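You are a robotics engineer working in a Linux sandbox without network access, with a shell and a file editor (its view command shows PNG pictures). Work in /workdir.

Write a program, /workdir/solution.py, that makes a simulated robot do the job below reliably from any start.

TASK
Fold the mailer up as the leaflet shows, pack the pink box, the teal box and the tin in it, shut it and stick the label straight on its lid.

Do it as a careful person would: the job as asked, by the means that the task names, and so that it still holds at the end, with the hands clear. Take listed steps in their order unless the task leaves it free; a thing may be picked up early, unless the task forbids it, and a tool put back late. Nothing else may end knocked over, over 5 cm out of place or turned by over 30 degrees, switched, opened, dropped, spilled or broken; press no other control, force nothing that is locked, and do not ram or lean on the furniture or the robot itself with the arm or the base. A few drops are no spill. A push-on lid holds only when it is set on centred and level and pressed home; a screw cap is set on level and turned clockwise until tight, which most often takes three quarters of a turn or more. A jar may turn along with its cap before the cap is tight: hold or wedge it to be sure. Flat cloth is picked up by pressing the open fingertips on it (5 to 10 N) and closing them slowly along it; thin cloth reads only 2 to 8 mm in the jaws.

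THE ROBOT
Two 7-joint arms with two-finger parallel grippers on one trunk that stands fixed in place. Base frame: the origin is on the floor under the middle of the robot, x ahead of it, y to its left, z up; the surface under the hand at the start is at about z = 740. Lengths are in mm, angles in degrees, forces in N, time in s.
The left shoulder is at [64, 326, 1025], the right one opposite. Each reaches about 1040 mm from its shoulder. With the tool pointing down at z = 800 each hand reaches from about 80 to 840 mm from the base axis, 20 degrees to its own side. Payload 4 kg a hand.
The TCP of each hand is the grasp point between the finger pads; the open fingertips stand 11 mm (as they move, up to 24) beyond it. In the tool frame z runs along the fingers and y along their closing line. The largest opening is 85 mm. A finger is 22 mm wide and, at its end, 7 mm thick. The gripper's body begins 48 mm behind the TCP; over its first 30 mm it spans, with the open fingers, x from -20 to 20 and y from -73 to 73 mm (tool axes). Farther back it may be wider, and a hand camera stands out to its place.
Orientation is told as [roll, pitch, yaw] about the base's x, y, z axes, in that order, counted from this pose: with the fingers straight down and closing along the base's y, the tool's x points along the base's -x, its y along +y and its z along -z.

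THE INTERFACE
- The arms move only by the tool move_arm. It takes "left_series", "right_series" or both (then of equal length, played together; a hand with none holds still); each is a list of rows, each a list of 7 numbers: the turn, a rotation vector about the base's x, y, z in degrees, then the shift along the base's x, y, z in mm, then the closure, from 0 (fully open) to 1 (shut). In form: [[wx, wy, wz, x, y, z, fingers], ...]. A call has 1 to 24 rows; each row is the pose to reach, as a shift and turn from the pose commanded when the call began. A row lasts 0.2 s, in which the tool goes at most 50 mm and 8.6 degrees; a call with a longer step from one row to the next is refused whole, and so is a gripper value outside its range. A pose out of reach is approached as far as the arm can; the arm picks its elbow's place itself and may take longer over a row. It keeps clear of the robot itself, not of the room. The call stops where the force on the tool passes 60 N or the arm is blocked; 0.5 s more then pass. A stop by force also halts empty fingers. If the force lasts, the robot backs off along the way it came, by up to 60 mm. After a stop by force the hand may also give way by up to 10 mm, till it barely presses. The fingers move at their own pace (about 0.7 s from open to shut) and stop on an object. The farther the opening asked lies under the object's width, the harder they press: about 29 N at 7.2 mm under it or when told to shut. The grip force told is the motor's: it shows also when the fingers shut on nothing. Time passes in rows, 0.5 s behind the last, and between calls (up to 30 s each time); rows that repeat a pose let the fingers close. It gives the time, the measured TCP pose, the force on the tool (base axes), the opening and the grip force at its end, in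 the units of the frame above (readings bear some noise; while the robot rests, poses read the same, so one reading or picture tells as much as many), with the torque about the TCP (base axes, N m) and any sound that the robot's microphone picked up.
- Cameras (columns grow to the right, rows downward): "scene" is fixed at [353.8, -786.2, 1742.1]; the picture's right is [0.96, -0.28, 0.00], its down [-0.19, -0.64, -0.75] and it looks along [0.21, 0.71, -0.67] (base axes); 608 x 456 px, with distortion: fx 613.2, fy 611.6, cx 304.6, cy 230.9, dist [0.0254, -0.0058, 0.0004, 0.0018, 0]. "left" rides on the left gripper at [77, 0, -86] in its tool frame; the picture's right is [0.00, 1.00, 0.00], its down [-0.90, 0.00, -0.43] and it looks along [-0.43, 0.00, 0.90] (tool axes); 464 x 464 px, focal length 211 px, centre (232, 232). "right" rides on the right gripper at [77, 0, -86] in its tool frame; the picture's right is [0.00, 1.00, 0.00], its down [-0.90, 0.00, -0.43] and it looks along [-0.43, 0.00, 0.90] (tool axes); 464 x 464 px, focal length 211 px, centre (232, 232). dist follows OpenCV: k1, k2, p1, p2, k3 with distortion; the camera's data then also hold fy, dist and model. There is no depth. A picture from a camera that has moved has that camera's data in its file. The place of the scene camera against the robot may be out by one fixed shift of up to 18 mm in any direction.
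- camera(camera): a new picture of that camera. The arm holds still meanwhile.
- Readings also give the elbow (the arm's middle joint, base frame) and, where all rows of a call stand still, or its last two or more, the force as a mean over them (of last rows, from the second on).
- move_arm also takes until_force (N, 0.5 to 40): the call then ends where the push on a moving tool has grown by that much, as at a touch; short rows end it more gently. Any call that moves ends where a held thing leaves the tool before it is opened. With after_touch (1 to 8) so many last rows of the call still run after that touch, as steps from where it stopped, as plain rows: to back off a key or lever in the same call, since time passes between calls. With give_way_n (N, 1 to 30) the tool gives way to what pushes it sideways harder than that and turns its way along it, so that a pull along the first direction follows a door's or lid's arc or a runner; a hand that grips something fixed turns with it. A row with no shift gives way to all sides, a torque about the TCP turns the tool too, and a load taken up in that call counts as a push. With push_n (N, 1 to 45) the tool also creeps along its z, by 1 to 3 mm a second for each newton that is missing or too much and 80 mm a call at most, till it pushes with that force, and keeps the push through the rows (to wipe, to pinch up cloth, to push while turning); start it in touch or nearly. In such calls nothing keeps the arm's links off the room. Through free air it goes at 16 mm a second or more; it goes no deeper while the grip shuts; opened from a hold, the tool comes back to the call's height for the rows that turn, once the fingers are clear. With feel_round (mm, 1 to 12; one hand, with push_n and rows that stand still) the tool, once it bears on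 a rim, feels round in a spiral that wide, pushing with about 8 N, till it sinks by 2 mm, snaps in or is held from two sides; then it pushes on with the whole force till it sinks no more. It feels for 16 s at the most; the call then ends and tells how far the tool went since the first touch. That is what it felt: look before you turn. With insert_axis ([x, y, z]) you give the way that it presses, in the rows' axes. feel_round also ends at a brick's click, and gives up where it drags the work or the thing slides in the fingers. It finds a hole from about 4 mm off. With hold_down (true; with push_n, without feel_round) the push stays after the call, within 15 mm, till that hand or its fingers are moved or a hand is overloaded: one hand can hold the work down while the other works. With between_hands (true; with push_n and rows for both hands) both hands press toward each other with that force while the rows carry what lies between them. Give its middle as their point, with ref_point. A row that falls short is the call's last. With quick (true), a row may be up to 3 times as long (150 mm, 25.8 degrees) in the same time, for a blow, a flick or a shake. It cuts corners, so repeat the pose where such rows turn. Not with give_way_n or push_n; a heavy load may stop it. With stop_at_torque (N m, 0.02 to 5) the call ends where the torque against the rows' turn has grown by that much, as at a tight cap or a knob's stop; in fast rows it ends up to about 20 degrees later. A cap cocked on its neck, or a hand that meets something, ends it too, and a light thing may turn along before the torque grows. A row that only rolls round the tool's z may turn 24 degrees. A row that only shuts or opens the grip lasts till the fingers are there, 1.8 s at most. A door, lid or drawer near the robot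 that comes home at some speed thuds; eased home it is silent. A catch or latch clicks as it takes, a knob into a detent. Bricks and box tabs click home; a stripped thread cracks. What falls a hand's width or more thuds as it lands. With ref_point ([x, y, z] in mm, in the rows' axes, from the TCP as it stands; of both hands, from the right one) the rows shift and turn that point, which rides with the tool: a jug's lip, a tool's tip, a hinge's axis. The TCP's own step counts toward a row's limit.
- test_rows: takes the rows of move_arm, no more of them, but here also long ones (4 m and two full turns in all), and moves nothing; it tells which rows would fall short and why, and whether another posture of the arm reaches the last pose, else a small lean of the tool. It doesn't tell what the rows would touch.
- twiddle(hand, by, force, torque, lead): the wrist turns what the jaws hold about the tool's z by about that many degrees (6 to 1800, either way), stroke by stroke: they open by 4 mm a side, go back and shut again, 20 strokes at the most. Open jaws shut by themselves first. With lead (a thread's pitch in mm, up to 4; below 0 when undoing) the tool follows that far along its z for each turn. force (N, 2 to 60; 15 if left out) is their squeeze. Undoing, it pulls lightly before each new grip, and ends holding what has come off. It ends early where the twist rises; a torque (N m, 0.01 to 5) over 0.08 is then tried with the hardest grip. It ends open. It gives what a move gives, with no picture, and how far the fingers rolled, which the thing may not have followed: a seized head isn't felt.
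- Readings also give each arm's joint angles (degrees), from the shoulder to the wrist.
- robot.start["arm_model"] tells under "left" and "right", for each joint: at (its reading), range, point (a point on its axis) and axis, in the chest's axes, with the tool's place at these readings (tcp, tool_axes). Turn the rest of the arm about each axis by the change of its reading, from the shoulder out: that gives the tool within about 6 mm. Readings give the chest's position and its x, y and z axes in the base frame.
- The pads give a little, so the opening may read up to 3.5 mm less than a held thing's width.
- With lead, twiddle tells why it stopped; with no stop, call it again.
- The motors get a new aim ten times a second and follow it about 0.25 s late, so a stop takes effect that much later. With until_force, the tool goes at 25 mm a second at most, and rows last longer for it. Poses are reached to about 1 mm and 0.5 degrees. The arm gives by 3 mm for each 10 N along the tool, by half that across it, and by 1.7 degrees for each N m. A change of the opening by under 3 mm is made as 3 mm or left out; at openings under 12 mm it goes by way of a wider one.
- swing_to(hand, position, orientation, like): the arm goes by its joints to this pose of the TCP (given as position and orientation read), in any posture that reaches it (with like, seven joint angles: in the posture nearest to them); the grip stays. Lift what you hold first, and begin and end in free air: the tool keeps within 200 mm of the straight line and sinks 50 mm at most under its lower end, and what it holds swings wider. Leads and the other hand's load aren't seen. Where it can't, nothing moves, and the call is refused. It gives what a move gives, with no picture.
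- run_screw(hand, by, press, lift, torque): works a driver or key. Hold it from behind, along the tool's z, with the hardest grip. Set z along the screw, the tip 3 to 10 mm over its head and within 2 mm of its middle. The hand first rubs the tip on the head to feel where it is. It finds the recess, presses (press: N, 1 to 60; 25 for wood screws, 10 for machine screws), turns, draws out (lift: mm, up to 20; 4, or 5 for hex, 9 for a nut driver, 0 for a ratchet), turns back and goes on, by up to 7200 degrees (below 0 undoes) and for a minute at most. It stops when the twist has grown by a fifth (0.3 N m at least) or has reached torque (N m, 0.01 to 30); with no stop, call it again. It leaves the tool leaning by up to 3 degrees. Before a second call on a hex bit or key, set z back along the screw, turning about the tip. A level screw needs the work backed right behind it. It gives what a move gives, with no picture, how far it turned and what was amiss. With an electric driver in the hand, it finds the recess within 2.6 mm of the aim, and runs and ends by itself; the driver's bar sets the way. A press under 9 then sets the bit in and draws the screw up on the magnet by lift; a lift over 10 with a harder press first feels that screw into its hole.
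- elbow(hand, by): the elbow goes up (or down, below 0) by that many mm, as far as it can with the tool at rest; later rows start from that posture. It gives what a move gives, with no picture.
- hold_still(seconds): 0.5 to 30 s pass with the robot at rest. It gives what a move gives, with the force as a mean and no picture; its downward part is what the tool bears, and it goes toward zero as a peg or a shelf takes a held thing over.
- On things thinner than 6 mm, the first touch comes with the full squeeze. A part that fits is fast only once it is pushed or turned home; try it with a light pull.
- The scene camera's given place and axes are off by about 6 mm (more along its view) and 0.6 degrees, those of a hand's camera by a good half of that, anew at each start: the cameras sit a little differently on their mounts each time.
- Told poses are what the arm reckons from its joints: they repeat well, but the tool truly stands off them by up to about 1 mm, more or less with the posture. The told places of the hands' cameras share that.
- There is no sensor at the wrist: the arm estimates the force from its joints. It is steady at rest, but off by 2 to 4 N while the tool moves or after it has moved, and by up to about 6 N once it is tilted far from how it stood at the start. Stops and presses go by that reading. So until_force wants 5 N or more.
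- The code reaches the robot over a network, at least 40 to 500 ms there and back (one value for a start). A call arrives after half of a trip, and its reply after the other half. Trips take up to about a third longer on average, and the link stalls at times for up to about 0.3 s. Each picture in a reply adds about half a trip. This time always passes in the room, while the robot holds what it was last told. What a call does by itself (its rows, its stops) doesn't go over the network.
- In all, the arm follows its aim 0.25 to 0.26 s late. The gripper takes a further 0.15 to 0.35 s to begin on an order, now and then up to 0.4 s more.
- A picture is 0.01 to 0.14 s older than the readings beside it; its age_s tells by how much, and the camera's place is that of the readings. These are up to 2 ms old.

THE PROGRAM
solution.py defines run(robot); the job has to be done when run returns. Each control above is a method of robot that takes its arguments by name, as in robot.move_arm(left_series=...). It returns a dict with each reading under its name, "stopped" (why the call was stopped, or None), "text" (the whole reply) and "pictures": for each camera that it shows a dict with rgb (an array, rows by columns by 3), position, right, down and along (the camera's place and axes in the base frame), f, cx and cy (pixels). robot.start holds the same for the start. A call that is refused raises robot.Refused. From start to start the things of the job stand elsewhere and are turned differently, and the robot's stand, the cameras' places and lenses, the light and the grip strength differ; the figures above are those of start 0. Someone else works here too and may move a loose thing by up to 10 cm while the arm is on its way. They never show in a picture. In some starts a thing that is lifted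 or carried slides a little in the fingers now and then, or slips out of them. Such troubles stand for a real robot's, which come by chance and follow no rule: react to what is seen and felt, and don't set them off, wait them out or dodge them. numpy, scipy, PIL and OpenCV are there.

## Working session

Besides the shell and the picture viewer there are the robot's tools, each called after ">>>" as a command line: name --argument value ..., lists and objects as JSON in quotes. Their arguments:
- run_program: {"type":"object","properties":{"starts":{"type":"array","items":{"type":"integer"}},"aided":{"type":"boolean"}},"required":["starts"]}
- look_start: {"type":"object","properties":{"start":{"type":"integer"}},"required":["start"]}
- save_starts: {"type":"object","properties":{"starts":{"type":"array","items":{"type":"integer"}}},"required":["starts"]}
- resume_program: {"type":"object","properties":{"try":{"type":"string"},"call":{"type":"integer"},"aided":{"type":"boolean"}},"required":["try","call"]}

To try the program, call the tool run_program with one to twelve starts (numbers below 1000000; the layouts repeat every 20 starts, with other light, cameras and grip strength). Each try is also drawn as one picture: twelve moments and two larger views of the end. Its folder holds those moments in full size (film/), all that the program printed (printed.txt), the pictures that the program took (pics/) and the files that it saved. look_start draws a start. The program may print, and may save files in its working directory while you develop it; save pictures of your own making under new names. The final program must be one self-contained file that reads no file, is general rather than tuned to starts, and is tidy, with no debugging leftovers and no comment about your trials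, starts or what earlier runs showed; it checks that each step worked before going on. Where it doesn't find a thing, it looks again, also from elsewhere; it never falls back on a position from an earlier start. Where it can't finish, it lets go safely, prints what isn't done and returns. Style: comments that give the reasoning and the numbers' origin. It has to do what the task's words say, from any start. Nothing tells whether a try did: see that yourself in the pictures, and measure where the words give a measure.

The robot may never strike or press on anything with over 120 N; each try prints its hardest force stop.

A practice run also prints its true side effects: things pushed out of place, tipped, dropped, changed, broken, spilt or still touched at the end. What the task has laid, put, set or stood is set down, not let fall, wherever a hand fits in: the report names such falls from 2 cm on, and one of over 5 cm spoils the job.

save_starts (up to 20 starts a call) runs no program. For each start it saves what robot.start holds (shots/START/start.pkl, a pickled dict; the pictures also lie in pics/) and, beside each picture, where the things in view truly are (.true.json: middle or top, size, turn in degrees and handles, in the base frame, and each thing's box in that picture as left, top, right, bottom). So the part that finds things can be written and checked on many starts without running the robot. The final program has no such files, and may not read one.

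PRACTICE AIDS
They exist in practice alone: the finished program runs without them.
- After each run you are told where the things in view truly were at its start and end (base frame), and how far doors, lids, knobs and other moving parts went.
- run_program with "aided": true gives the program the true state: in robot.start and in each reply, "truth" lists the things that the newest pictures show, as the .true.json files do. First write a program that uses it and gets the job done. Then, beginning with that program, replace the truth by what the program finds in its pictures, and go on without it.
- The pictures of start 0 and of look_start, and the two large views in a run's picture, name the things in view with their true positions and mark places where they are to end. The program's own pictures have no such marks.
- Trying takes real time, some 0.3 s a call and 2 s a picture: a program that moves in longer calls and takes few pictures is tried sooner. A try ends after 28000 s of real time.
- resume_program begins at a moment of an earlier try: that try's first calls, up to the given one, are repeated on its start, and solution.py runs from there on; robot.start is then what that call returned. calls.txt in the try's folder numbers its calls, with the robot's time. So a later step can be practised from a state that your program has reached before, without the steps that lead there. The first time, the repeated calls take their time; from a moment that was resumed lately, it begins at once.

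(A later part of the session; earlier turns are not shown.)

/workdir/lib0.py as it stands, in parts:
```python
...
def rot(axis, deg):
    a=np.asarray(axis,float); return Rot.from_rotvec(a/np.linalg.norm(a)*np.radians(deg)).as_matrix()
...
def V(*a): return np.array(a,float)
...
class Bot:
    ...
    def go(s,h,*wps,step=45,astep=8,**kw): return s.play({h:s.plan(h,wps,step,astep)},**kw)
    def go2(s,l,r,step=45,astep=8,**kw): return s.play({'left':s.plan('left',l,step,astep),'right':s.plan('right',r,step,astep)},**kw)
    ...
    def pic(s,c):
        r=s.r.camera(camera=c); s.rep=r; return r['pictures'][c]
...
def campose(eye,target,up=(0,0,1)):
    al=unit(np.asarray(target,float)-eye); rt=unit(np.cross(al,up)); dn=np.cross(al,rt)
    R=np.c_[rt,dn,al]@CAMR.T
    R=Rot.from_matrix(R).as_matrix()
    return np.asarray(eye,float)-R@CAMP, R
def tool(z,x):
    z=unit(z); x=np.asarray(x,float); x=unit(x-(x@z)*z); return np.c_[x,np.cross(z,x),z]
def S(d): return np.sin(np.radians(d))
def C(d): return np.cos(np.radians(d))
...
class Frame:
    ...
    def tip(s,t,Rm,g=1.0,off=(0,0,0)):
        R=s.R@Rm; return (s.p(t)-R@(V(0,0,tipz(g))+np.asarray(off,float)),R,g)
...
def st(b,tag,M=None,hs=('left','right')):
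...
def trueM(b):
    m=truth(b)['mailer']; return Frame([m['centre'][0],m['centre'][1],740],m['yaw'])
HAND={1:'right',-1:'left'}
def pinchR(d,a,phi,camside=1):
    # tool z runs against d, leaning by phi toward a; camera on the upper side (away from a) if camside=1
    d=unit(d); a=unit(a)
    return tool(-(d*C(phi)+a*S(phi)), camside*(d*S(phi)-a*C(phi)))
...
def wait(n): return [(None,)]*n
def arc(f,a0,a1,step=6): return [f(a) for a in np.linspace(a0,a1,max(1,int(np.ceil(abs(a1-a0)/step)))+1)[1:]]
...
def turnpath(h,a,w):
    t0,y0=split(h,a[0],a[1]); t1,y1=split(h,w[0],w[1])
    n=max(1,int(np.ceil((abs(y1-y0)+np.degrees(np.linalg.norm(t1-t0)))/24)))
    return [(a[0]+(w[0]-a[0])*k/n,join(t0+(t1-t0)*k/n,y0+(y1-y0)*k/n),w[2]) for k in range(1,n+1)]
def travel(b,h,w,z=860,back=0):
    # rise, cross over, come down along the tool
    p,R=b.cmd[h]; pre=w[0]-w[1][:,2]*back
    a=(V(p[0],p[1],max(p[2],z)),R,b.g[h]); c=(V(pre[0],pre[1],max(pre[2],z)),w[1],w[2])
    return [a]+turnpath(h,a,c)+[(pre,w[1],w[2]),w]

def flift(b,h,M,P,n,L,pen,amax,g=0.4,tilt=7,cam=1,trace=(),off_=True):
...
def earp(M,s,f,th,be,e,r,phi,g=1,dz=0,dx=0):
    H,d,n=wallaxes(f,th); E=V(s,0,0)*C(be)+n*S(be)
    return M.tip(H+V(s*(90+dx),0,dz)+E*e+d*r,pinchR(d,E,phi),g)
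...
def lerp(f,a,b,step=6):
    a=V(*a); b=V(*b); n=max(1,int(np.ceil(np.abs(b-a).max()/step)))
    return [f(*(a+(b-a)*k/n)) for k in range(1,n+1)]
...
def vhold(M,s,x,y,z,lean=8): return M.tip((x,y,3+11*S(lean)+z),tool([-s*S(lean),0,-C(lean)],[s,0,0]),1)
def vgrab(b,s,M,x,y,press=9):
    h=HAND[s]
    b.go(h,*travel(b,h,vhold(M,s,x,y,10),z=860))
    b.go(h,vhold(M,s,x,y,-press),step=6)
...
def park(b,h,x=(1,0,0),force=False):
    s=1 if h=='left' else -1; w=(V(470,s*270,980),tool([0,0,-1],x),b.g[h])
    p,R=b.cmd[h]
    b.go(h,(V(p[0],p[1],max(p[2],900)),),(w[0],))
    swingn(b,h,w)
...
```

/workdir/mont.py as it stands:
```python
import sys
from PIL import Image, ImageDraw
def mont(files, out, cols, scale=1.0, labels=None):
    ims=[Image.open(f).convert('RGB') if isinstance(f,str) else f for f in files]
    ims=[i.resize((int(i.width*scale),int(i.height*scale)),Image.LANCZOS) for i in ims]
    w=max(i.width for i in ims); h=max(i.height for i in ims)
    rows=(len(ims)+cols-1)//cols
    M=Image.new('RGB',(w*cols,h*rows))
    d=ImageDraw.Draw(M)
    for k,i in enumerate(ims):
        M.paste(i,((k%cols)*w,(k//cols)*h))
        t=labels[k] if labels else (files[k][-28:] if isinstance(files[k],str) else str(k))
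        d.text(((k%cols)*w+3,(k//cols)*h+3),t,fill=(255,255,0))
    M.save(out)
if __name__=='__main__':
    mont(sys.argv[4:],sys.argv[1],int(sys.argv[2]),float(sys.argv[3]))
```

>>> resume_program --try "032_start18" --call 15 --aided true

```text
start 18: the program ran to its end; ended at 210 s after 56 calls; force stops 0; side effects: none; picture: runs/033_start18/film.png
truly, at the start (base frame, mm): mailer middle [630.0, -2.0, 741.0], turned -86.0 degrees; pink box middle [584.0, 373.0, 752.0], turned -131.0 degrees; mailer inside top [634.0, -2.0, 743.0], turned -86.0 degrees; teal box middle [775.0, 326.0, 752.0], turned -16.0 degrees; tin middle [676.0, 306.0, 750.0], turned -158.0 degrees; label middle [673.0, -331.0, 816.0], turned -74.0 degrees; mailer right front ear middle [565.0, -118.0, 741.0], turned to -0.0 degrees (shut 90.0, open 0.0); mailer left inner wall middle [618.0, 170.0, 741.0], turned to 0.0 degrees (shut 90.0, open 0.0); mailer left front ear middle [550.0, 103.0, 741.0], turned to -0.0 degrees (shut 90.0, open 0.0); mailer left wall top middle [620.0, 143.0, 741.0], turned to 0.0 degrees (shut 90.0, open 0.0); mailer front wall middle [556.0, -7.0, 741.0], turned to 0.0 degrees (shut 90.0, open 0.0); mailer left outer wall middle [622.0, 115.0, 741.0], turned to -0.0 degrees (shut 90.0, open 0.0); mailer right outer wall middle [638.0, -120.0, 741.0], turned to -0.0 degrees (shut 90.0, open 0.0); mailer right wall top middle [640.0, -148.0, 741.0], turned to 0.0 degrees (shut 90.0, open 0.0); mailer right inner wall middle [642.0, -175.0, 741.0], turned to 0.0 degrees (shut 90.0, open 0.0); mailer left back ear middle [695.0, 114.0, 741.0], turned to 0.0 degrees (shut 90.0, open 0.0)
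truly, at the end (base frame, mm): mailer middle [566.0, 0.0, 741.0], turned -89.0 degrees; pink box middle [584.0, 373.0, 752.0], turned -131.0 degrees; mailer inside top [570.0, 0.0, 743.0], turned -89.0 degrees; teal box middle [775.0, 326.0, 752.0], turned -16.0 degrees; tin middle [676.0, 306.0, 750.0], turned -158.0 degrees; label middle [673.0, -331.0, 816.0], turned -74.0 degrees; mailer left lid wing middle [626.0, 101.0, 838.0], turned to 0.1 degrees (shut 90.0, open 0.0); mailer right front ear middle [512.0, -112.0, 764.0], turned to -13.8 degrees (shut 90.0, open 0.0); mailer left front ear middle [510.0, 110.0, 764.0], turned to -4.6 degrees (shut 90.0, open 0.0); mailer left inner wall middle [562.0, 173.0, 742.0], turned to 0.4 degrees (shut 90.0, open 0.0); mailer right lid wing middle [631.0, -98.0, 838.0], turned to 0.0 degrees (shut 90.0, open 0.0); mailer right inner wall middle [570.0, -173.0, 742.0], turned to -0.0 degrees (shut 90.0, open 0.0); mailer left wall top middle [562.0, 146.0, 742.0], turned to -0.4 degrees (shut 90.0, open 0.0); mailer right wall top middle [569.0, -146.0, 742.0], turned to 0.1 degrees (shut 90.0, open 0.0); mailer left outer wall middle [563.0, 118.0, 742.0], turned to 0.1 degrees (shut 90.0, open 0.0); mailer right outer wall middle [569.0, -118.0, 742.0], turned to 0.0 degrees (shut 90.0, open 0.0)
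truly, parts that move: mailer right front ear turns from 90 (shut) to 0 (open) degrees: -0 at the start, -31.4 to 1.1 on the way, -13.8 at the end; mailer left inner wall turns from 90 (shut) to 0 (open) degrees: 0 at the start, 0 to 1.9 on the way, 0.4 at the end; mailer left front ear turns from 90 (shut) to 0 (open) degrees: -0 at the start, -33.6 to 79.9 on the way, -4.6 at the end; mailer left wall top turns from 90 (shut) to 0 (open) degrees: 0 at the start, -0.7 to 1.8 on the way, -0.4 at the end; mailer front wall turns from 90 (shut) to 0 (open) degrees: 0 at the start, -0.2 to 150.2 on the way, 84.8 at the end; mailer left outer wall turns from 90 (shut) to 0 (open) degrees: -0 at the start, -4.6 to 1 on the way, 0.1 at the end; mailer right outer wall turns from 90 (shut) to 0 (open) degrees: -0 at the start, -0 to 0.6 on the way, 0 at the end; mailer right wall top turns from 90 (shut) to 0 (open) degrees: 0 at the start, 0 to 0.1 on the way, 0.1 at the end
arm can: row 4 (row 4: joint 4 at its end (1 is at the shoulder); short by 38.0 mm and 0.0 degrees)
swept t87 M[556, -1, 743],-92,1 BW=125 LID=8 lFE=1 lBE=9 lOW=-5 lWT=2 lIW=2 |r [ 19.5 -44.9 126.8] F[-1.  4.  1.]
slid t90 M[556, -1, 741],-92,0 BW=131 LID=1 lFE=1 lBE=0 lWT=-1 lIW=1 |r [-29.8  37.   29. ] F[1. 1. 3.]
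down t93 M[556, -1, 741],-92,0 BW=143 LID=1 lFE=1 lBE=-12 lWT=-1 lIW=1 |r [-30.8  34.7  20. ] F[ 4.  5. 28.]
held t96 M[556, -1, 741],-92,0 BW=149 LID=1 lFE=1 lBE=-31 lWT=-1 lIW=1 rBE=-29 |r [-30.7  32.4  17.4] F[ 3.  3. 25.]
rest t100 M[556, -1, 742],-92,0 BW=97 LID=1 lFE=1 lBE=-5 lWT=-1 lIW=1
off t106 M[556, -1, 742],-92,0 lFE=1 lBE=-5 lWT=-1 lIW=1 rBE=-13
swing left [-18.  22. -37.  96.  14.  66. -22.] [-17.  22. -34.  96.  13.  66. -21.]
swing right [-18.  22. -37.  96.  14.  66. -22.] [-17.  22. -35.  96.  13.  66. -21.]
hold t124 M[556, -1, 741],-92,0 BW=86 LID=1 rFE=1 rBE=-13 |r [ 45.2 -15.8   3.7] F[ 2. -4. 15.]
push t133 M[557, -1, 741],-91,0 BW=86 lFE=1 lWT=-1 lIW=1 rFE=1 rBE=-13 |l [-108.1  -68.9    3.3] F[-7.  3.  3.] |r [ 45.  -15.1   3.7] F[ 2. -2. 15.]
 arc80 t137 M[557, -1, 741],-91,0 BW=85 LID=1 lFE=80 rFE=1 rBE=-13 |l [-71.4 -69.2  42.7] F[0. 3. 0.]
 off t138 M[557, -1, 741],-91,0 BW=85 LID=1 lFE=38 rFE=1 rBE=-13
pinch t141 M[558, -1, 741],-91,0 BW=85 LID=1 lFE=80 lWT=-1 rFE=1 rBE=-13 |l [-92.2 -70.3  18.6] F[1. 4. 0.]
3.2
up t146 M[558, 0, 742],-91,0 FW=84 BW=85 lFE=1 lWT=-1 lIW=1 rFE=1 rBE=-13 |l [-107.5  -51.2   22.6] F[ 1.  4. -1.]
over t158 M[558, 0, 742],-91,0 FW=123 BW=83 lFE=1 lBE=-5 lWT=-0 rFE=1 |l [-107.4  -37.2   19.4] F[2. 3. 3.]
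letgo t163 M[558, 0, 741],-91,0 FW=61 lFE=14 lBE=-5 lOW=1 rFE=1
hold t173 M[558, 0, 742],-91,0 FW=61 lFE=14 lBE=-5 lIW=0 rFE=1 |l [-162.7   -0.5    4.4] F[-2. -7. 29.]
swept t178 M[566, -1, 742],-89,0 FW=117 BW=82 LID=1 lFE=8 lBE=-5 lOW=-2 lWT=1 rFE=1 |r [-30.  -38.3  32. ] F[-1. -2.  5.]
down t181 M[566, -1, 741],-89,0 FW=144 BW=82 LID=1 lFE=-12 lBE=-5 lWT=-0 lIW=0 rFE=-12 |r [-30.6 -28.   18.1] F[  7. -11.  29.]
held t184 M[566, -1, 741],-89,0 FW=150 BW=82 LID=1 lFE=-34 lBE=-5 lWT=-0 lIW=0 rFE=-31 |r [-30.7 -26.   15.3] F[ 5. -6. 24.]
rest t189 M[566, -1, 742],-89,0 FW=85 BW=82 LID=1 lFE=-5 lBE=-5 lWT=-1 lIW=1 rFE=-14
off t193 M[566, 0, 741],-89,0 LID=1 lFE=-5 lBE=-5 rFE=-14
swing left [-18.  22. -37.  96.  14.  66. -22.] [-17.  22. -34.  97.  13.  66. -21.]
swing right [-18.  22. -37.  96.  14.  66. -22.] [-18.  22. -36.  96.  14.  66. -22.]
end t210 M[566, 0, 741],-89,0 lFE=-5 rFE=-14
```

```bash
cd /workdir; head -12 runs/033_start18/printed.txt | cut -c1-200; tail -3 runs/033_start18/calls.txt; ls runs/033_start18/pics | tail -4
```

```text
start t45 M[557, -2, 742],-90,0 lBE=44 |l [-132.4   69.4   58.8] F[ 2.  3. -0.] |r [218.4  28.3 154.6] F[-1.  1.  0.]
hold t50 M[557, -1, 741],-90,0 lBE=44 |r [ 45.8 -17.5   3.9] F[ 2. -4. 15.]
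pinch t54 M[557, -1, 741],-90,0 lBE=80 |l [-93.3  70.1  18.7] F[0. 2. 1.]
2.8
up t58 M[558, -1, 742],-90,0 BW=85 rFE=0 rOW=1 |l [-107.8   52.    22.9] F[-1.  6. -1.]
over t65 M[556, -2, 742],-91,1 BW=122 lBE=1 |l [-106.3   38.4   19.3] F[2. 5. 3.]
letgo t70 M[556, -1, 741],-91,0 BW=58 lFE=1 lBE=14 lOW=1
hold t79 M[556, -1, 742],-91,0 BW=58 lFE=1 lBE=14 |l [-161.6    0.5    4.4] F[-3. -6. 27.]
  NOTE right hand out of reach, approached as far as the arm can: row 4 (row 4: joint 4 at its end (1 is at the shoulder); short by 38.0 mm and 0.0 degrees)
swept t87 M[556, -1, 743],-92,1 BW=125 LID=8 lFE=1 lBE=9 lOW=-5 lWT=2 lIW=2 |r [ 19.5 -44.9 126.8] F[-1.  4.  1.]
slid t90 M[556, -1, 741],-92,0 BW=131 LID=1 lFE=1 lBE=0 lWT=-1 lIW=1 |r [-29.8  37.   29. ] F[1. 1. 3.]
down t93 M[556, -1, 741],-92,0 BW=143 LID=1 lFE=1 lBE=-12 lWT=-1 lIW=1 |r [-30.8  34.7  20. ] F[ 4.  5. 28.]
69 201.8 s move_arm
70 209.9 s swing_to
71 210.0 s camera
092_scene.json
092_scene.png
098_scene.json
098_scene.png
```

```bash
cd /workdir; cat >> lib0.py <<'E'
def leanR(s,out,front,x=(0,-1,0)):
    # tool whose top leans to side s by out and to the front by front
    return rot([1,0,0],front)@tool([-s*S(out),0,-C(out)],x)
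def fhold(M,s,z,x=55,y=-3,out=12,front=6): return M.tip((s*x,y,3+2+z),leanR(s,out,front),1)
def fgrab(b,M,s,press=13,**k):
    h=HAND[s]; b.go(h,*travel(b,h,fhold(M,s,10,**k),z=860,back=70)); b.go(h,fhold(M,s,-press,**k),step=6); st(b,'hold',M,[h])
def bwpush(M,th,down=0,x=-30,r=43,back=0,side=8,lean=8):
    R=leanR(1,side,-lean,(0,1,0))
    return M.tip((x,49.5+r*C(th)+1.5*S(th)+back,1.5+r*S(th)-1.5*C(th)-down),R,1,(-11,0,0))
def fwpush(M,th,down=0,x=45,r=42,back=0):
    R=leanR(1,8,12,(1,0,0))
    return M.tip((x,-(49.5+r*C(th)+1.5*S(th)+back+7),1.5+r*S(th)-1.5*C(th)-down+1),R,1)
def raise_wall2(b,M,f,lift=True,hold=6):
    s=-1; h='left'; hy=-20
    vgrab(b,1,M,45,hy); st(b,'hold',M,['right'])
    if lift: flift(b,h,M,(-133,f*69,0),(-1,0,0),43,5,80,cam=f)
    P=lambda th,be,**k:earp(M,s,f,th,be,17,21,68,**k)
    b.go(h,*travel(b,h,P(0,80,g=0.1,dx=4),z=810,back=35))
    b.go(h,P(0,80),*wait(3))
    K=[(0,80),(5,65),(35,45),(65,20),(85,0)]
    b.go(h,*sum((lerp(P,a,c) for a,c in zip(K,K[1:])),[]))
    Q=(lambda *a,**k:bwpush(M,*a,**k)) if f>0 else (lambda *a,**k:fwpush(M,*a,**k))
    w=Q(60,-10,x=190,r=172,back=25,side=35,lean=0) if f>0 else Q(60,-60,x=150,back=25)
    a=vhold(M,1,45,hy,70); c=vhold(M,1,215,-35,120)
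    b.go('right',a,c,*turnpath('right',c,w))
    b.go(h,*arc(lambda a:P(a,0,dz=-1),85,124),*wait(10))
    w=P(72,0,g=0.8)
    b.go(h,*arc(lambda a:P(a,0),124,72),w,*wait(3),(w[0]-w[1][:,2]*60+V(0,0,10),w[1],0.8),step=15); st(b,'letgo',M,[])
    if f>0:
        c=vhold(M,-1,-175,0,50,12)
        b.go(h,*turnpath(h,b.cmd[h],c),vhold(M,-1,-162,0,8,12)); b.go(h,vhold(M,-1,-162,0,-15,12),step=6); st(b,'hold',M,[h])
        b.go('right',Q(60,x=40,r=172,back=25,side=35,lean=0))
        b.go('right',*arc(lambda a:Q(a,x=40,r=172,side=35,lean=0),60,130,5)); st(b,'swept',M,['right'])
        b.go('right',*lerp(lambda a,r,x,sd,l:Q(a,0,x=x,r=r,side=sd,lean=l),(130,172,40,35,0),(132,43,-30,8,8),10)); st(b,'slid',M,['right'])
    else:
        fgrab(b,M,-1,x=35,y=18,out=20,front=12)
        b.go('right',Q(60,-30,back=25),Q(60,back=25))
        b.go('right',*arc(Q,60,132,5)); st(b,'swept',M,['right'])
    D=lambda a:Q(a,np.interp(a,[100,124,132,150,161],[1,2,3,9,12]))
    b.go('right',*arc(D,132,163,3)); st(b,'down',M,['right'])
    b.last=b.r.hold_still(seconds=hold); st(b,'held',M,['right'])
    b.go('right',*arc(D,163,80,4))
    b.go('right',Q(80,-40,back=40),Q(80,-80,x=200,back=40)); p,R=b.cmd[h]; b.go(h,(p-R[:,2]*80,)); b.pic('scene'); st(b,'off',M,[])
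def ears2(b,M,s,hold=3):
    h=HAND[s]
    for f in (1,-1):
        def P(be,e,back=0):
            fr=np.interp(be,[0,80],[0,18]) if f>0 else 0
            cu=90+e*C(be)+1.5*S(be); cv=e*S(be)-1.5*C(be)-back
            v=cv+np.interp(be,[70,110],[-11,11])
            return M.tip((s*(cu+5.4),f*(49.5-v),13),leanR(s,40,fr),1)
        E=lambda be:P(be,np.interp(be,[0,70,90,110,150],[30,33,27,25,32]))
        b.go(h,*travel(b,h,P(0,26,38),z=830,back=70))
        b.go(h,E(0),*arc(E,0,152,8),step=10); st(b,'ear',M,[h])
        b.last=b.r.hold_still(seconds=hold)
        w=E(55); b.go(h,*arc(E,152,55,10),(w[0]-w[1][:,2]*80,),step=20); st(b,' off',M,[])
def owlift(b,M,s):
    h=HAND[s]; tilt=7; g=0.4; RR=leanR(s,tilt,0)
    off=(0,np.sign(RR[0,1]*s)*85*(1-g)/2,0); z0=7*S(tilt)
    T=lambda u,z: M.tip(V(s*(93.5+u),-24,z),RR,g,off)
    r=lambda a:np.interp(a,[0,70,90],[96,96,84])
    A=lambda a:T(r(a)*C(a),z0-1+r(a)*S(a)+3*min(1,a/10))
    b.go(h,*travel(b,h,T(109,8),z=830))
    b.go(h,T(108,z0-1),T(96,z0-1),step=3)
    b.go(h,*arc(A,0,45,5)); st(b,'45',M,[h])
    b.go(h,*arc(A,45,92,5)); st(b,'92',M,[h])
    b.go(h,T(15,90),T(15,125),step=10); st(b,'off',M,[])
def rollpose(M,s,u,z,lam,w=58,y=-2,tilt=5):
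    R=leanR(s,lam,tilt); g=1-w/85
    return M.tip((s*u,y,z+11*S(tilt)),R,g,(0,np.sign(-s*R[0,1])*w/2,0))
def roll(b,M,s):
    h=HAND[s]; P=lambda *a,**k:rollpose(M,s,*a,**k)
    b.go(h,*travel(b,h,P(200,46,25),z=870))
    E=lambda th,r=92:(93.4+r*C(th)+1.5*S(th)+6.3,1.5+r*S(th)-1.5*C(th)-3,25)
    b.go(h,*[P(*E(t)) for t in (33,42,52,62,72,82,90)],step=8); st(b,'90',M,[h])
    for q in (((80,88,25),(64,77,25)),((57,67,22),(57,56,18)),((58,46,12),(60,36,6),(61,23,0))):
        b.go(h,*[P(*k) for k in q],step=6,astep=4); st(b,str(q[-1]),M,[h])
    for w in (40,26,0):
        b.go(h,(None,None,1-w/85),*wait(3)); st(b,'w%d'%w,M,[h]); print(b.last[h+'_finger_gap'],b.last[h+'_grasp_force'])
    b.pic(h)
    b.go(h,(None,None,0.6),*wait(4),P(73,90,0,w=34)); b.pic(h);  st(b,'off',M,[h])
E
cat > exp/e26.py <<'E'
def run(robot):
    b=Bot(robot); b.pic('scene'); M=trueM(b)
    raise_wall2(b,M,1,False)
    park(b,'left'); park(b,'right'); b.pic('scene')
    raise_wall2(b,trueM(b),-1)
    park(b,'left'); park(b,'right'); b.pic('scene'); M=trueM(b); st(b,'walls',M,[])
    fgrab(b,M,1); ears2(b,M,-1); owlift(b,M,-1); roll(b,M,-1)
E
cat lib0.py kin0.py exp/e26.py > solution.py
```

```text
(no output)
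```

>>> resume_program --try "032_start18" --call 15 --aided true

```text
start 18: the program ran to its end; ended at 308 s after 86 calls; force stops 0; side effects: rp mailer is still touched; picture: runs/034_start18/film.png
truly, at the start (base frame, mm): mailer middle [630.0, -2.0, 741.0], turned -86.0 degrees; pink box middle [584.0, 373.0, 752.0], turned -131.0 degrees; mailer inside top [634.0, -2.0, 743.0], turned -86.0 degrees; teal box middle [775.0, 326.0, 752.0], turned -16.0 degrees; tin middle [676.0, 306.0, 750.0], turned -158.0 degrees; label middle [673.0, -331.0, 816.0], turned -74.0 degrees; mailer right front ear middle [565.0, -118.0, 741.0], turned to -0.0 degrees (shut 90.0, open 0.0); mailer left inner wall middle [618.0, 170.0, 741.0], turned to 0.0 degrees (shut 90.0, open 0.0); mailer left front ear middle [550.0, 103.0, 741.0], turned to -0.0 degrees (shut 90.0, open 0.0); mailer left wall top middle [620.0, 143.0, 741.0], turned to 0.0 degrees (shut 90.0, open 0.0); mailer front wall middle [556.0, -7.0, 741.0], turned to 0.0 degrees (shut 90.0, open 0.0); mailer left outer wall middle [622.0, 115.0, 741.0], turned to -0.0 degrees (shut 90.0, open 0.0); mailer right outer wall middle [638.0, -120.0, 741.0], turned to -0.0 degrees (shut 90.0, open 0.0); mailer right wall top middle [640.0, -148.0, 741.0], turned to 0.0 degrees (shut 90.0, open 0.0); mailer right inner wall middle [642.0, -175.0, 741.0], turned to 0.0 degrees (shut 90.0, open 0.0); mailer left back ear middle [695.0, 114.0, 741.0], turned to 0.0 degrees (shut 90.0, open 0.0)
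truly, at the end (base frame, mm): mailer middle [556.0, 2.0, 741.0], turned -91.0 degrees; pink box middle [584.0, 373.0, 752.0], turned -131.0 degrees; mailer inside top [560.0, 2.0, 743.0], turned -91.0 degrees; teal box middle [775.0, 326.0, 752.0], turned -16.0 degrees; tin middle [676.0, 306.0, 750.0], turned -158.0 degrees; label middle [673.0, -331.0, 816.0], turned -74.0 degrees; mailer left wall top middle [558.0, 92.0, 791.0], turned to 77.4 degrees (shut 90.0, open 0.0); mailer right outer wall middle [553.0, -116.0, 742.0], turned to 0.2 degrees (shut 90.0, open 0.0); mailer left lid wing middle [615.0, 100.0, 839.0], turned to 0.1 degrees (shut 90.0, open 0.0); mailer right front ear middle [489.0, -103.0, 764.0], turned to -42.2 degrees (shut 90.0, open 0.0); mailer front wall middle [505.0, 3.0, 766.0], turned to 88.2 degrees (shut 90.0, open 0.0); mailer back wall middle [607.0, 1.0, 766.0], turned to 85.2 degrees (shut 90.0, open 0.0); mailer right back ear middle [617.0, -107.0, 764.0], turned to -33.3 degrees (shut 90.0, open 0.0); mailer left inner wall middle [557.0, 88.0, 768.0], turned to 101.5 degrees (shut 90.0, open 0.0); mailer left outer wall middle [558.0, 95.0, 766.0], turned to 89.5 degrees (shut 90.0, open 0.0); mailer right wall top middle [553.0, -144.0, 742.0], turned to 0.1 degrees (shut 90.0, open 0.0)
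truly, parts that move: mailer right front ear turns from 90 (shut) to 0 (open) degrees: -0 at the start, -76 to 0.4 on the way, -42.2 at the end; mailer left inner wall turns from 90 (shut) to 0 (open) degrees: 0 at the start, 0 to 109.1 on the way, 101.5 at the end; mailer left front ear turns from 90 (shut) to 0 (open) degrees: -0 at the start, -76.1 to 153.3 on the way, 89.5 at the end; mailer left wall top turns from 90 (shut) to 0 (open) degrees: 0 at the start, -0.6 to 95.5 on the way, 77.4 at the end; mailer front wall turns from 90 (shut) to 0 (open) degrees: 0 at the start, -0.3 to 160 on the way, 88.2 at the end; mailer left outer wall turns from 90 (shut) to 0 (open) degrees: -0 at the start, -4.9 to 90.5 on the way, 89.5 at the end; mailer right outer wall turns from 90 (shut) to 0 (open) degrees: -0 at the start, -0 to 1.2 on the way, 0.2 at the end; mailer right wall top turns from 90 (shut) to 0 (open) degrees: 0 at the start, 0 to 0.1 on the way, 0.1 at the end
3. 21.]
swept t173 M[556, -1, 743],-92,1 FW=118 BW=88 LID=1 lFE=12 lBE=-28 lOW=-4 lWT=4 rOW=1 |r [ 45.2 -30.6  38.9] F[ 1. -4.  9.]
down t176 M[556, -1, 741],-92,0 FW=152 BW=88 LID=1 lFE=-44 lBE=-28 lWT=1 rFE=-42 |r [ 44.1 -17.3  18.5] F[ 4. -8. 25.]
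held t183 M[556, -1, 741],-92,0 FW=160 BW=88 LID=1 lFE=-76 lBE=-28 lWT=1 rFE=-76 |r [ 44.1 -14.9  14.3] F[ 2. -3. 17.]
off t190 M[554, 0, 741],-91,0 FW=94 BW=88 LID=1 lFE=-40 lBE=-28 lWT=1
swing left [-18.  22. -37.  96.  14.  66. -22.] [-17.  22. -35.  97.  14.  66. -22.]
swing right [-18.  22. -37.  96.  14.  66. -22.] [-17.  22. -34.  97.  13.  66. -22.]
walls t208 M[554, 0, 741],-91,0 lFE=-40 lWT=1 rFE=-42
hold t218 M[554, 0, 741],-91,0 FW=94 BW=88 LID=1 rFE=-42 rBE=-33 |r [55.  -3.5  3.6] F[ 5. -3. 22.]
ear t232 M[555, 1, 741],-91,0 FW=94 BW=86 lFE=-40 lBE=142 lWT=1 rFE=-42 rBE=-33 |l [-67.9  21.5  14. ] F[0. 3. 0.]
 off t240 M[555, 1, 741],-91,0 FW=94 BW=85 lWT=1 rFE=-42 rBE=-33
ear t247 M[555, 1, 741],-91,0 FW=90 BW=85 lFE=153 lBE=81 lWT=1 rFE=-42 rBE=-33 |l [-67.3 -21.9  12.5] F[-0.  3.  2.]
 off t254 M[555, 1, 741],-91,0 FW=88 BW=85 lFE=88 lWT=1 rFE=-42 rBE=-33
45 t272 M[555, 1, 741],-91,0 FW=88 BW=85 lFE=88 lOW=30 lWT=21 lIW=14 rFE=-42 rBE=-33 |l [-136.8  -24.1   73.9] F[-2.  1.  1.]
92 t275 M[555, 1, 741],-91,0 FW=88 BW=84 lFE=88 lWT=28 lIW=10 rFE=-42 rBE=-33 |l [-65.2 -24.3  89.6] F[-1.  1.  2.]
off t277 M[555, 1, 741],-91,0 FW=88 BW=84 LID=1 rFE=-42 rBE=-33
90 t294 M[556, 1, 741],-91,0 FW=88 BW=84 lFE=88 lOW=80 lWT=19 lIW=4 rFE=-42 rBE=-33 |l [-127.2   -0.7   79.1] F[-1.  2.  0.]
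(64, 77, 25) t296 M[556, 1, 741],-91,0 FW=88 BW=84 lFE=90 lBE=90 lOW=90 lWT=41 lIW=12 rFE=-42 |l [-90.3  -0.1  65.4] F[-1.  3.  2.]
(57, 56, 18) t297 M[556, 1, 741],-91,0 FW=88 BW=84 lFE=89 lBE=89 lOW=88 lWT=74 lIW=12 rFE=-42 |l [-84.   -1.1  49. ] F[0. 3. 1.]
(61, 23, 0) t299 M[556, 1, 741],-91,0 FW=88 BW=85 lFE=89 lBE=89 lOW=88 lWT=95 lIW=40 rFE=-42 rBE=-33 |l [-88.9  -1.8  24. ] F[ 1. -0.  0.]
w40 t301 M[556, 1, 741],-91,0 FW=88 BW=85 lFE=89 lBE=89 lOW=88 lWT=95 lIW=51 rFE=-42 rBE=-33 |l [-87.7  -2.2  20.1] F[3. 1. 1.]
41.2 1.1
w26 t303 M[556, 1, 741],-91,0 FW=88 BW=85 lFE=89 lBE=89 lOW=89 lWT=96 lIW=64 rFE=-42 rBE=-33 |l [-88.6  -1.7  18.4] F[ 4.  1. -1.]
26.8 1.6
w0 t305 M[556, 2, 741],-91,0 FW=88 BW=85 lFE=90 lBE=90 lOW=90 lWT=71 lIW=109 rFE=-42 rBE=-33 |l [-91.9  -1.7  19.6] F[-2.  1.  2.]
9.6 20.5
off t308 M[556, 2, 741],-91,0 FW=88 BW=85 lOW=90 lWT=77 lIW=102 rFE=-42 rBE=-33 |l [-89.9  -2.   91.2] F[ 2.  2. -0.]
```

```bash
cd /workdir; head -28 runs/034_start18/printed.txt | cut -c1-170 | grep -v swing
```

```text
hold t50 M[557, -2, 741],-90,0 lBE=44 |r [ 45.6 -19.1   3.8] F[ 2. -4. 16.]
letgo t72 M[552, 0, 741],-93,0 BW=64 lFE=1 lBE=14 lOW=1
hold t81 M[553, 0, 742],-93,0 BW=64 lFE=1 lBE=14 |l [-161.6    0.5    4.3] F[-2. -5. 28.]
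swept t86 M[553, 0, 743],-93,1 BW=123 LID=7 lFE=1 lBE=10 lOW=-5 lWT=2 lIW=2 |r [ 41.1 -48.6 134.6] F[-1.  4.  1.]
slid t89 M[553, -1, 741],-93,0 BW=126 LID=1 lFE=1 lBE=1 lWT=-1 lIW=1 |r [-28.4  33.5  34.3] F[0. 2. 2.]
down t92 M[553, -1, 741],-93,0 BW=144 LID=1 lFE=1 lBE=-14 lWT=-1 lIW=1 |r [-29.7  28.   22.2] F[ 3.  5. 26.]
held t99 M[553, -1, 741],-93,0 BW=160 LID=1 lFE=1 lBE=-69 lWT=-1 lIW=1 rBE=-68 |r [-29.8  22.9  13.2] F[ 1.  2. 18.]
off t108 M[552, 0, 742],-93,0 LID=1 lFE=1 lBE=-28 lWT=-1 lIW=0 rBE=-34
hold t125 M[552, 0, 741],-93,0 BW=91 LID=1 rBE=-34 |r [ 44.7 -20.2   3.6] F[ 3. -4. 17.]
push t134 M[553, 0, 741],-93,0 BW=91 lFE=1 lWT=-1 lIW=0 rBE=-34 |l [-107.8  -69.1    3.5] F[-8.  2.  2.] |r [ 44.9 -19.7   3.7] F[ 3. -2. 16.]
 arc80 t138 M[553, -1, 741],-92,0 BW=91 LID=1 lFE=81 rBE=-34 |l [-70.8 -69.   43.1] F[0. 2. 1.]
 off t139 M[553, -1, 741],-92,0 BW=91 LID=1 lFE=39 rBE=-34
letgo t160 M[553, 0, 741],-92,0 lFE=13 lBE=-28 lOW=0 lWT=-0
hold t168 M[554, -1, 741],-92,0 FW=67 BW=88 LID=1 lFE=13 lBE=-28 lOW=0 lWT=-0 |l [-34.5  18.5   4.8] F[-5. -3. 21.]
swept t173 M[556, -1, 743],-92,1 FW=118 BW=88 LID=1 lFE=12 lBE=-28 lOW=-4 lWT=4 rOW=1 |r [ 45.2 -30.6  38.9] F[ 1. -4.  9.]
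down t176 M[556, -1, 741],-92,0 FW=152 BW=88 LID=1 lFE=-44 lBE=-28 lWT=1 rFE=-42 |r [ 44.1 -17.3  18.5] F[ 4. -8. 25.]
held t183 M[556, -1, 741],-92,0 FW=160 BW=88 LID=1 lFE=-76 lBE=-28 lWT=1 rFE=-76 |r [ 44.1 -14.9  14.3] F[ 2. -3. 17.]
off t190 M[554, 0, 741],-91,0 FW=94 BW=88 LID=1 lFE=-40 lBE=-28 lWT=1
walls t208 M[554, 0, 741],-91,0 lFE=-40 lWT=1 rFE=-42
hold t218 M[554, 0, 741],-91,0 FW=94 BW=88 LID=1 rFE=-42 rBE=-33 |r [55.  -3.5  3.6] F[ 5. -3. 22.]
ear t232 M[555, 1, 741],-91,0 FW=94 BW=86 lFE=-40 lBE=142 lWT=1 rFE=-42 rBE=-33 |l [-67.9  21.5  14. ] F[0. 3. 0.]
 off t240 M[555, 1, 741],-91,0 FW=94 BW=85 lWT=1 rFE=-42 rBE=-33
ear t247 M[555, 1, 741],-91,0 FW=90 BW=85 lFE=153 lBE=81 lWT=1 rFE=-42 rBE=-33 |l [-67.3 -21.9  12.5] F[-0.  3.  2.]
 off t254 M[555, 1, 741],-91,0 FW=88 BW=85 lFE=88 lWT=1 rFE=-42 rBE=-33
```

```bash
cd /workdir; ls runs/034_start18/pics | tail -4; tail -12 runs/034_start18/calls.txt; f=$(ls runs/034_start18/pics/*left.png | tail -2); python3 mont.py v/a.png 3 1.1 $f runs/034_start18/film/11*
```

```text
129_left.json
129_left.png
131_left.json
131_left.png
90 287.6 s move_arm
91 289.0 s move_arm
92 293.5 s move_arm
93 295.8 s move_arm
94 297.2 s move_arm
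95 299.2 s move_arm
96 301.0 s move_arm
97 302.9 s move_arm
98 304.8 s move_arm
99 304.9 s camera
100 307.5 s move_arm
101 307.6 s camera
```

View /workdir/v/a.png

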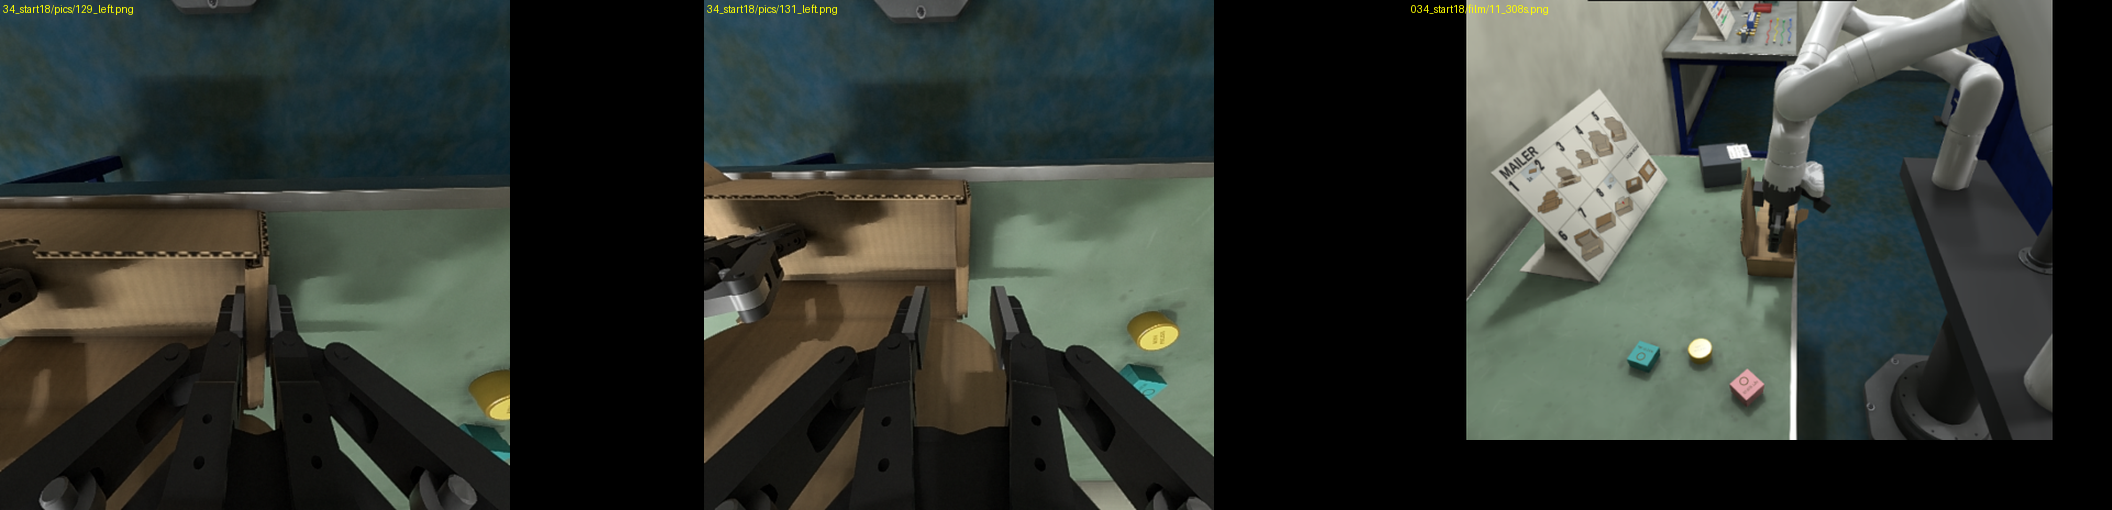

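```bash
cd /workdir; cat > exp/e27.py <<'E'
def run(robot):
    b=Bot(robot); M=Frame([556,2,740],-91)
    b.cmd['right']=fhold(M,1,-13)[:2]; b.g['right']=1
    h='left'
    T=lambda z,u=90:M.tip((-u,0,z),leanR(-1,0,6),1)
    b.go(h,T(90),*wait(3),T(60))
    for z in (50,46,42,38):
        b.go(h,T(z),*wait(2),step=3); st(b,'z%d'%z,M,[h])
    print(list(b.last)); print(b.last['text'][-300:])
    b.go(h,T(70)); st(b,'up',M,[h])
    p,R=b.cmd['right']; b.go('right',(p-R[:,2]*90,)); park(b,'right')
    e=campose(M.p(10,-30,130),M.p(-85,0,5))
    b.go(h,*travel(b,h,(e[0],e[1],0),z=900)); b.pic(h); st(b,'look',M,[h])
    park(b,h)
    fgrab(b,M,-1); ears2(b,M,1); owlift(b,M,1); roll(b,M,1)
E
cat lib0.py kin0.py exp/e27.py > solution.py
```

```text
(no output)
```

>>> resume_program --try "034_start18" --call 101 --aided true

```text
start 18: the program crashed; ended at 333 s after 11 calls; force stops 0; side effects: none; picture: runs/035_start18/film.png
truly, at the start (base frame, mm): mailer middle [630.0, -2.0, 741.0], turned -86.0 degrees; pink box middle [584.0, 373.0, 752.0], turned -131.0 degrees; mailer inside top [634.0, -2.0, 743.0], turned -86.0 degrees; teal box middle [775.0, 326.0, 752.0], turned -16.0 degrees; tin middle [676.0, 306.0, 750.0], turned -158.0 degrees; label middle [673.0, -331.0, 816.0], turned -74.0 degrees; mailer right front ear middle [565.0, -118.0, 741.0], turned to -0.0 degrees (shut 90.0, open 0.0); mailer left inner wall middle [618.0, 170.0, 741.0], turned to 0.0 degrees (shut 90.0, open 0.0); mailer left front ear middle [550.0, 103.0, 741.0], turned to -0.0 degrees (shut 90.0, open 0.0); mailer left wall top middle [620.0, 143.0, 741.0], turned to 0.0 degrees (shut 90.0, open 0.0); mailer front wall middle [556.0, -7.0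, 741.0], turned to 0.0 degrees (shut 90.0, open 0.0); mailer left outer wall middle [622.0, 115.0, 741.0], turned to -0.0 degrees (shut 90.0, open 0.0); mailer right outer wall middle [638.0, -120.0, 741.0], turned to -0.0 degrees (shut 90.0, open 0.0); mailer right wall top middle [640.0, -148.0, 741.0], turned to 0.0 degrees (shut 90.0, open 0.0); mailer right inner wall middle [642.0, -175.0, 741.0], turned to 0.0 degrees (shut 90.0, open 0.0); mailer left back ear middle [695.0, 114.0, 741.0], turned to 0.0 degrees (shut 90.0, open 0.0)
truly, at the end (base frame, mm): mailer middle [554.0, 0.0, 741.0], turned -91.0 degrees; pink box middle [584.0, 373.0, 752.0], turned -131.0 degrees; mailer inside top [558.0, 0.0, 743.0], turned -91.0 degrees; teal box middle [775.0, 326.0, 752.0], turned -16.0 degrees; tin middle [676.0, 306.0, 750.0], turned -158.0 degrees; label middle [673.0, -331.0, 816.0], turned -74.0 degrees; mailer left lid wing middle [608.0, 98.0, 839.0], turned to 0.1 degrees (shut 90.0, open 0.0); mailer tuck flap middle [606.0, -1.0, 907.0], turned to 0.1 degrees (shut 90.0, open 0.0); mailer left wall top middle [556.0, 90.0, 790.0], turned to 93.9 degrees (shut 90.0, open 0.0); mailer lid middle [605.0, -1.0, 838.0], turned to 0.5 degrees (shut 90.0, open 0.0); mailer left inner wall middle [556.0, 86.0, 766.0], turned to 85.3 degrees (shut 90.0, open 0.0); mailer left outer wall middle [556.0, 94.0, 766.0], turned to 89.4 degrees (shut 90.0, open 0.0); mailer front wall middle [504.0, 1.0, 766.0], turned to 88.7 degrees (shut 90.0, open 0.0); mailer back wall middle [604.0, -1.0, 766.0], turned to 88.6 degrees (shut 90.0, open 0.0); mailer right lid wing middle [603.0, -101.0, 839.0], turned to 0.0 degrees (shut 90.0, open 0.0); mailer right front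 ear middle [487.0, -104.0, 764.0], turned to -42.2 degrees (shut 90.0, open 0.0)
truly, parts that move: mailer right front ear turns from 90 (shut) to 0 (open) degrees: -0 at the start, -76 to 0.4 on the way, -42.2 at the end; mailer left inner wall turns from 90 (shut) to 0 (open) degrees: 0 at the start, 0 to 109.1 on the way, 85.3 at the end; mailer left front ear turns from 90 (shut) to 0 (open) degrees: -0 at the start, -76.1 to 153.3 on the way, 89.4 at the end; mailer left wall top turns from 90 (shut) to 0 (open) degrees: 0 at the start, -0.6 to 95.5 on the way, 93.9 at the end; mailer front wall turns from 90 (shut) to 0 (open) degrees: 0 at the start, -0.3 to 160 on the way, 88.7 at the end; mailer left outer wall turns from 90 (shut) to 0 (open) degrees: -0 at the start, -4.9 to 90.5 on the way, 89.4 at the end; mailer right outer wall turns from 90 (shut) to 0 (open) degrees: -0 at the start, -0 to 1.2 on the way, 0.2 at the end; mailer right wall top turns from 90 (shut) to 0 (open) degrees: 0 at the start, 0 to 0.1 on the way, 0.1 at the end
46 t313 M[556, 2, 741],-91,0 FW=89 BW=89 lFE=90 lBE=90 lOW=90 lWT=89 lIW=90 rFE=-42 |l [-88.9   0.1  52.5] F[ 0. -2. 14.]
z42 t314 M[556, 2, 741],-91,0 FW=89 BW=89 lFE=90 lBE=90 lOW=90 lWT=93 lIW=86 rFE=-42 |l [-88.4   0.2  52.1] F[ 0. -3. 20.]
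z38 t316 M[556, 2, 741],-91,0 FW=89 BW=89 lFE=90 lBE=90 lOW=90 lWT=94 lIW=85 rFE=-42 |l [-88.2   0.4  51.9] F[-1. -5. 27.]
['stopped', 'text', 't', 'left_position', 'left_orientation', 'left_contact_force', 'left_mean force', 'left_ft_torque', 'left_finger_gap', 'left_grasp_force', 'left_joint angles', 'left_elbow', 'right_position', 'right_orientation', 'right_contact_force', 'right_mean force', 'right_ft_torque', 'right_finger_gap', 'right_grasp_force', 'right_joint angles', 'right_elbow', "left joints allow a turn about the tool's z of", 'chest position', 'chest axes', 'truth', 'pictures']
0.0
right_grasp_force: 11.2
right_joint angles: [-8.4, 64.5, -60.6, 94.5, 66.8, 47.6, 105.3]
right_elbow: [432.0, -393.1, 1211.0]
left joints allow a turn about the tool's z of: [360.0, -10.0]
chest position: [-1.0, -0.2, 1024.7]
chest axes: [[1.0, 0.0, 0.0009], [0.0, 1.0, 0.0], [-0.0009, 0.0, 1.0]]
up t316 M[556, 2, 741],-91,0 FW=89 BW=89 lFE=89 lBE=89 lOW=89 lWT=94 lIW=85 rFE=-42 |l [-89.8   0.5  69.5] F[-0.  2. -2.]
swing right [-18.  22. -37.  96.  14.  66. -22.] [-19.  23. -38.  96.  15.  66. -23.]
  NOTE left hand out of reach, approached as far as the arm can: row 6 (row 6: joint 7 at its end (1 is at the shoulder); short by 1.0 mm and 5.0 degrees)
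Traceback (most recent call last):
  File "solution.py", line 437, in run
    b.go(h,*travel(b,h,(e[0],e[1],0),z=900)); b.pic(h); st(b,'look',M,[h])
    ~~~~^^^^^^^^^^^^^^^^^^^^^^^^^^^^^^^^^^^^
  File "solution.py", line 56, in go
    def go(s,h,*wps,step=45,astep=8,**kw): return s.play({h:s.plan(h,wps,step,astep)},**kw)
                                                  ~~~~~~^^^^^^^^^^^^^^^^^^^^^^^^^^^^^^^^^^^
  File "solution.py", line 39, in play
    s.last=s.r.move_arm(**a,**kw)
           ~~~~~~~~~~~~^^^^^^^^^^
Refused: row 1 steps farther than a row can; nothing moved
```

```bash
cd /workdir; head -18 runs/035_start18/printed.txt | cut -c1-400 | grep -v swing; ls runs/035_start18/pics
```

```text
  NOTE heard: click
z50 t311 M[556, 2, 741],-91,0 FW=89 BW=89 lFE=89 lBE=89 lOW=90 lWT=81 lIW=98 rFE=-42 |l [-89.5   0.2  53.5] F[-1.  0.  8.] heard:click
z46 t313 M[556, 2, 741],-91,0 FW=89 BW=89 lFE=90 lBE=90 lOW=90 lWT=89 lIW=90 rFE=-42 |l [-88.9   0.1  52.5] F[ 0. -2. 14.]
z42 t314 M[556, 2, 741],-91,0 FW=89 BW=89 lFE=90 lBE=90 lOW=90 lWT=93 lIW=86 rFE=-42 |l [-88.4   0.2  52.1] F[ 0. -3. 20.]
z38 t316 M[556, 2, 741],-91,0 FW=89 BW=89 lFE=90 lBE=90 lOW=90 lWT=94 lIW=85 rFE=-42 |l [-88.2   0.4  51.9] F[-1. -5. 27.]
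['stopped', 'text', 't', 'left_position', 'left_orientation', 'left_contact_force', 'left_mean force', 'left_ft_torque', 'left_finger_gap', 'left_grasp_force', 'left_joint angles', 'left_elbow', 'right_position', 'right_orientation', 'right_contact_force', 'right_mean force', 'right_ft_torque', 'right_finger_gap', 'right_grasp_force', 'right_joint angles', 'right_elbow', "left joints allow a turn 
0.0
right_grasp_force: 11.2
right_joint angles: [-8.4, 64.5, -60.6, 94.5, 66.8, 47.6, 105.3]
right_elbow: [432.0, -393.1, 1211.0]
left joints allow a turn about the tool's z of: [360.0, -10.0]
chest position: [-1.0, -0.2, 1024.7]
chest axes: [[1.0, 0.0, 0.0009], [0.0, 1.0, 0.0], [-0.0009, 0.0, 1.0]]
up t316 M[556, 2, 741],-91,0 FW=89 BW=89 lFE=89 lBE=89 lOW=89 lWT=94 lIW=85 rFE=-42 |l [-89.8   0.5  69.5] F[-0.  2. -2.]
  NOTE left hand out of reach, approached as far as the arm can: row 6 (row 6: joint 7 at its end (1 is at the shoulder); short by 1.0 mm and 5.0 degrees)
Traceback (most recent call last):
136_left.json
136_left.png
```

```bash
cd /workdir; tail -7 runs/035_start18/calls.txt; cat >> lib0.py <<'E'
def click(b,M,s):
    h=HAND[s]; T=lambda z,u=90:M.tip((s*u,0,z),leanR(s,0,6),1)
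    b.go(h,T(90),*wait(3),T(60)); b.go(h,T(44),*wait(2),step=3); st(b,'click',M,[h]); b.go(h,T(90))
def wingp(M,s,ga,w=20,g=1,phi=55,y0=50.5,back=0):
    E=V(s*C(ga),-S(ga),0); R=pinchR(E,V(0,0,1),phi,-1)
    p,R_,g=M.tip(V(s*82,y0,106)+E*w,R,g); return (p-R_[:,2]*back,R_,g)
def wings(b,M,gmax=130,hold=3):
    for s in (-1,1):
        h=HAND[s]; b.go(h,*travel(b,h,wingp(M,s,0,g=0.6),z=950,back=50))
    b.go2([wingp(M,-1,0)]+wait(4),[wingp(M,1,0)]+wait(4)); st(b,'pinched',M); print(b.last['left_finger_gap'],b.last['right_finger_gap'])
    P=lambda a:wingp(M,1,a)
    b.go('right',*arc(P,0,gmax),*wait(5*hold)); st(b,'rwing',M,['right']); b.go('right',*arc(P,gmax,66))
    P=lambda a:wingp(M,-1,a)
    b.go('left',*arc(P,0,gmax),*wait(5*hold)); st(b,'lwing',M,['left']); b.go('left',*arc(P,gmax,62))
    b.go('right',wingp(M,1,66,g=0.8),*wait(3),wingp(M,1,66,g=0.8,back=70)); st(b,'roff',M,[])
def tuckp(M,y,z,w=50,lam=5):
    R=leanR(1,25,-lam,(1,0,0)); return M.tip((25,y,z+4),R,1-w/85,(0,np.sign(-R[1,1])*w/2,0))
def tuck(b,M,hold=20):
    h='right'; P=lambda *a,**k:tuckp(M,*a,**k)
    b.go(h,*travel(b,h,P(75,179),z=970))
    b.go(h,P(60,179),P(43,175.5),P(30,164),step=5); st(b,'t60',M)
    b.go(h,P(22,147),P(21,128),P(24.5,118,lam=0),step=5); st(b,'t140',M)
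    b.go(h,(None,None,0.7),*wait(3),(None,None,1),*wait(4)); st(b,'tshut',M); print(b.last['right_finger_gap'])
    b.last=b.r.hold_still(seconds=hold)
    b.go(h,(None,None,0),*wait(5),P(5,122,w=85,lam=0),P(5,200,w=85,lam=0),step=15); st(b,'toff',M,[])
def shut(b,M):
    h='left'
    b.go(h,wingp(M,-1,62,g=0.8),*wait(3),wingp(M,-1,62,g=0.8,back=70)); park(b,h)
    b.go(h,*travel(b,h,M.tip((-20,-52,26),leanR(-1,0,40),0.1,(-11,0,0)),z=900,back=50)); st(b,'stop',M,[h])
    h='right'
    P=lambda a,back=0,l=78:M.tip((20,49.5-l*C(a)+1.5*S(a)+back,50.6+l*S(a)+1.5*C(a)+4),leanR(1,20,-12,(0,1,0)),1,(-11,0,0))
    b.go(h,*travel(b,h,P(90,25),z=970)); a0=90
    for a in (60,40,28,20,10,0,-6):
        b.go(h,*arc(P,a0,a,4)); a0=a; st(b,'a%d'%a,M,[h])
        if a in (28,): b.pic('left')
    b.go(h,*wait(10)); b.go(h,P(15),P(60,-20),step=5); b.pic('scene'); st(b,'off',M,[])
    b.last=b.r.hold_still(seconds=20); b.pic('left'); st(b,'later',M,[])
E
cat > exp/e28.py <<'E'
def run(robot):
    b=Bot(robot); b.pic('scene'); M=trueM(b)
    park(b,'left')
    fgrab(b,M,-1); ears2(b,M,1); owlift(b,M,1); roll(b,M,1); click(b,M,1)
    p,R=b.cmd['left']; b.go('left',(p-R[:,2]*90,)); park(b,'left'); park(b,'right'); b.pic('scene'); M=trueM(b); st(b,'box',M,[])
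    wings(b,M); tuck(b,M); shut(b,M)
E
cat lib0.py kin0.py exp/e28.py > solution.py
```

```text
105 314.2 s move_arm
106 315.7 s move_arm
107 316.5 s move_arm
108 317.6 s move_arm
109 320.4 s move_arm
110 329.8 s swing_to
111 332.4 s move_arm
```

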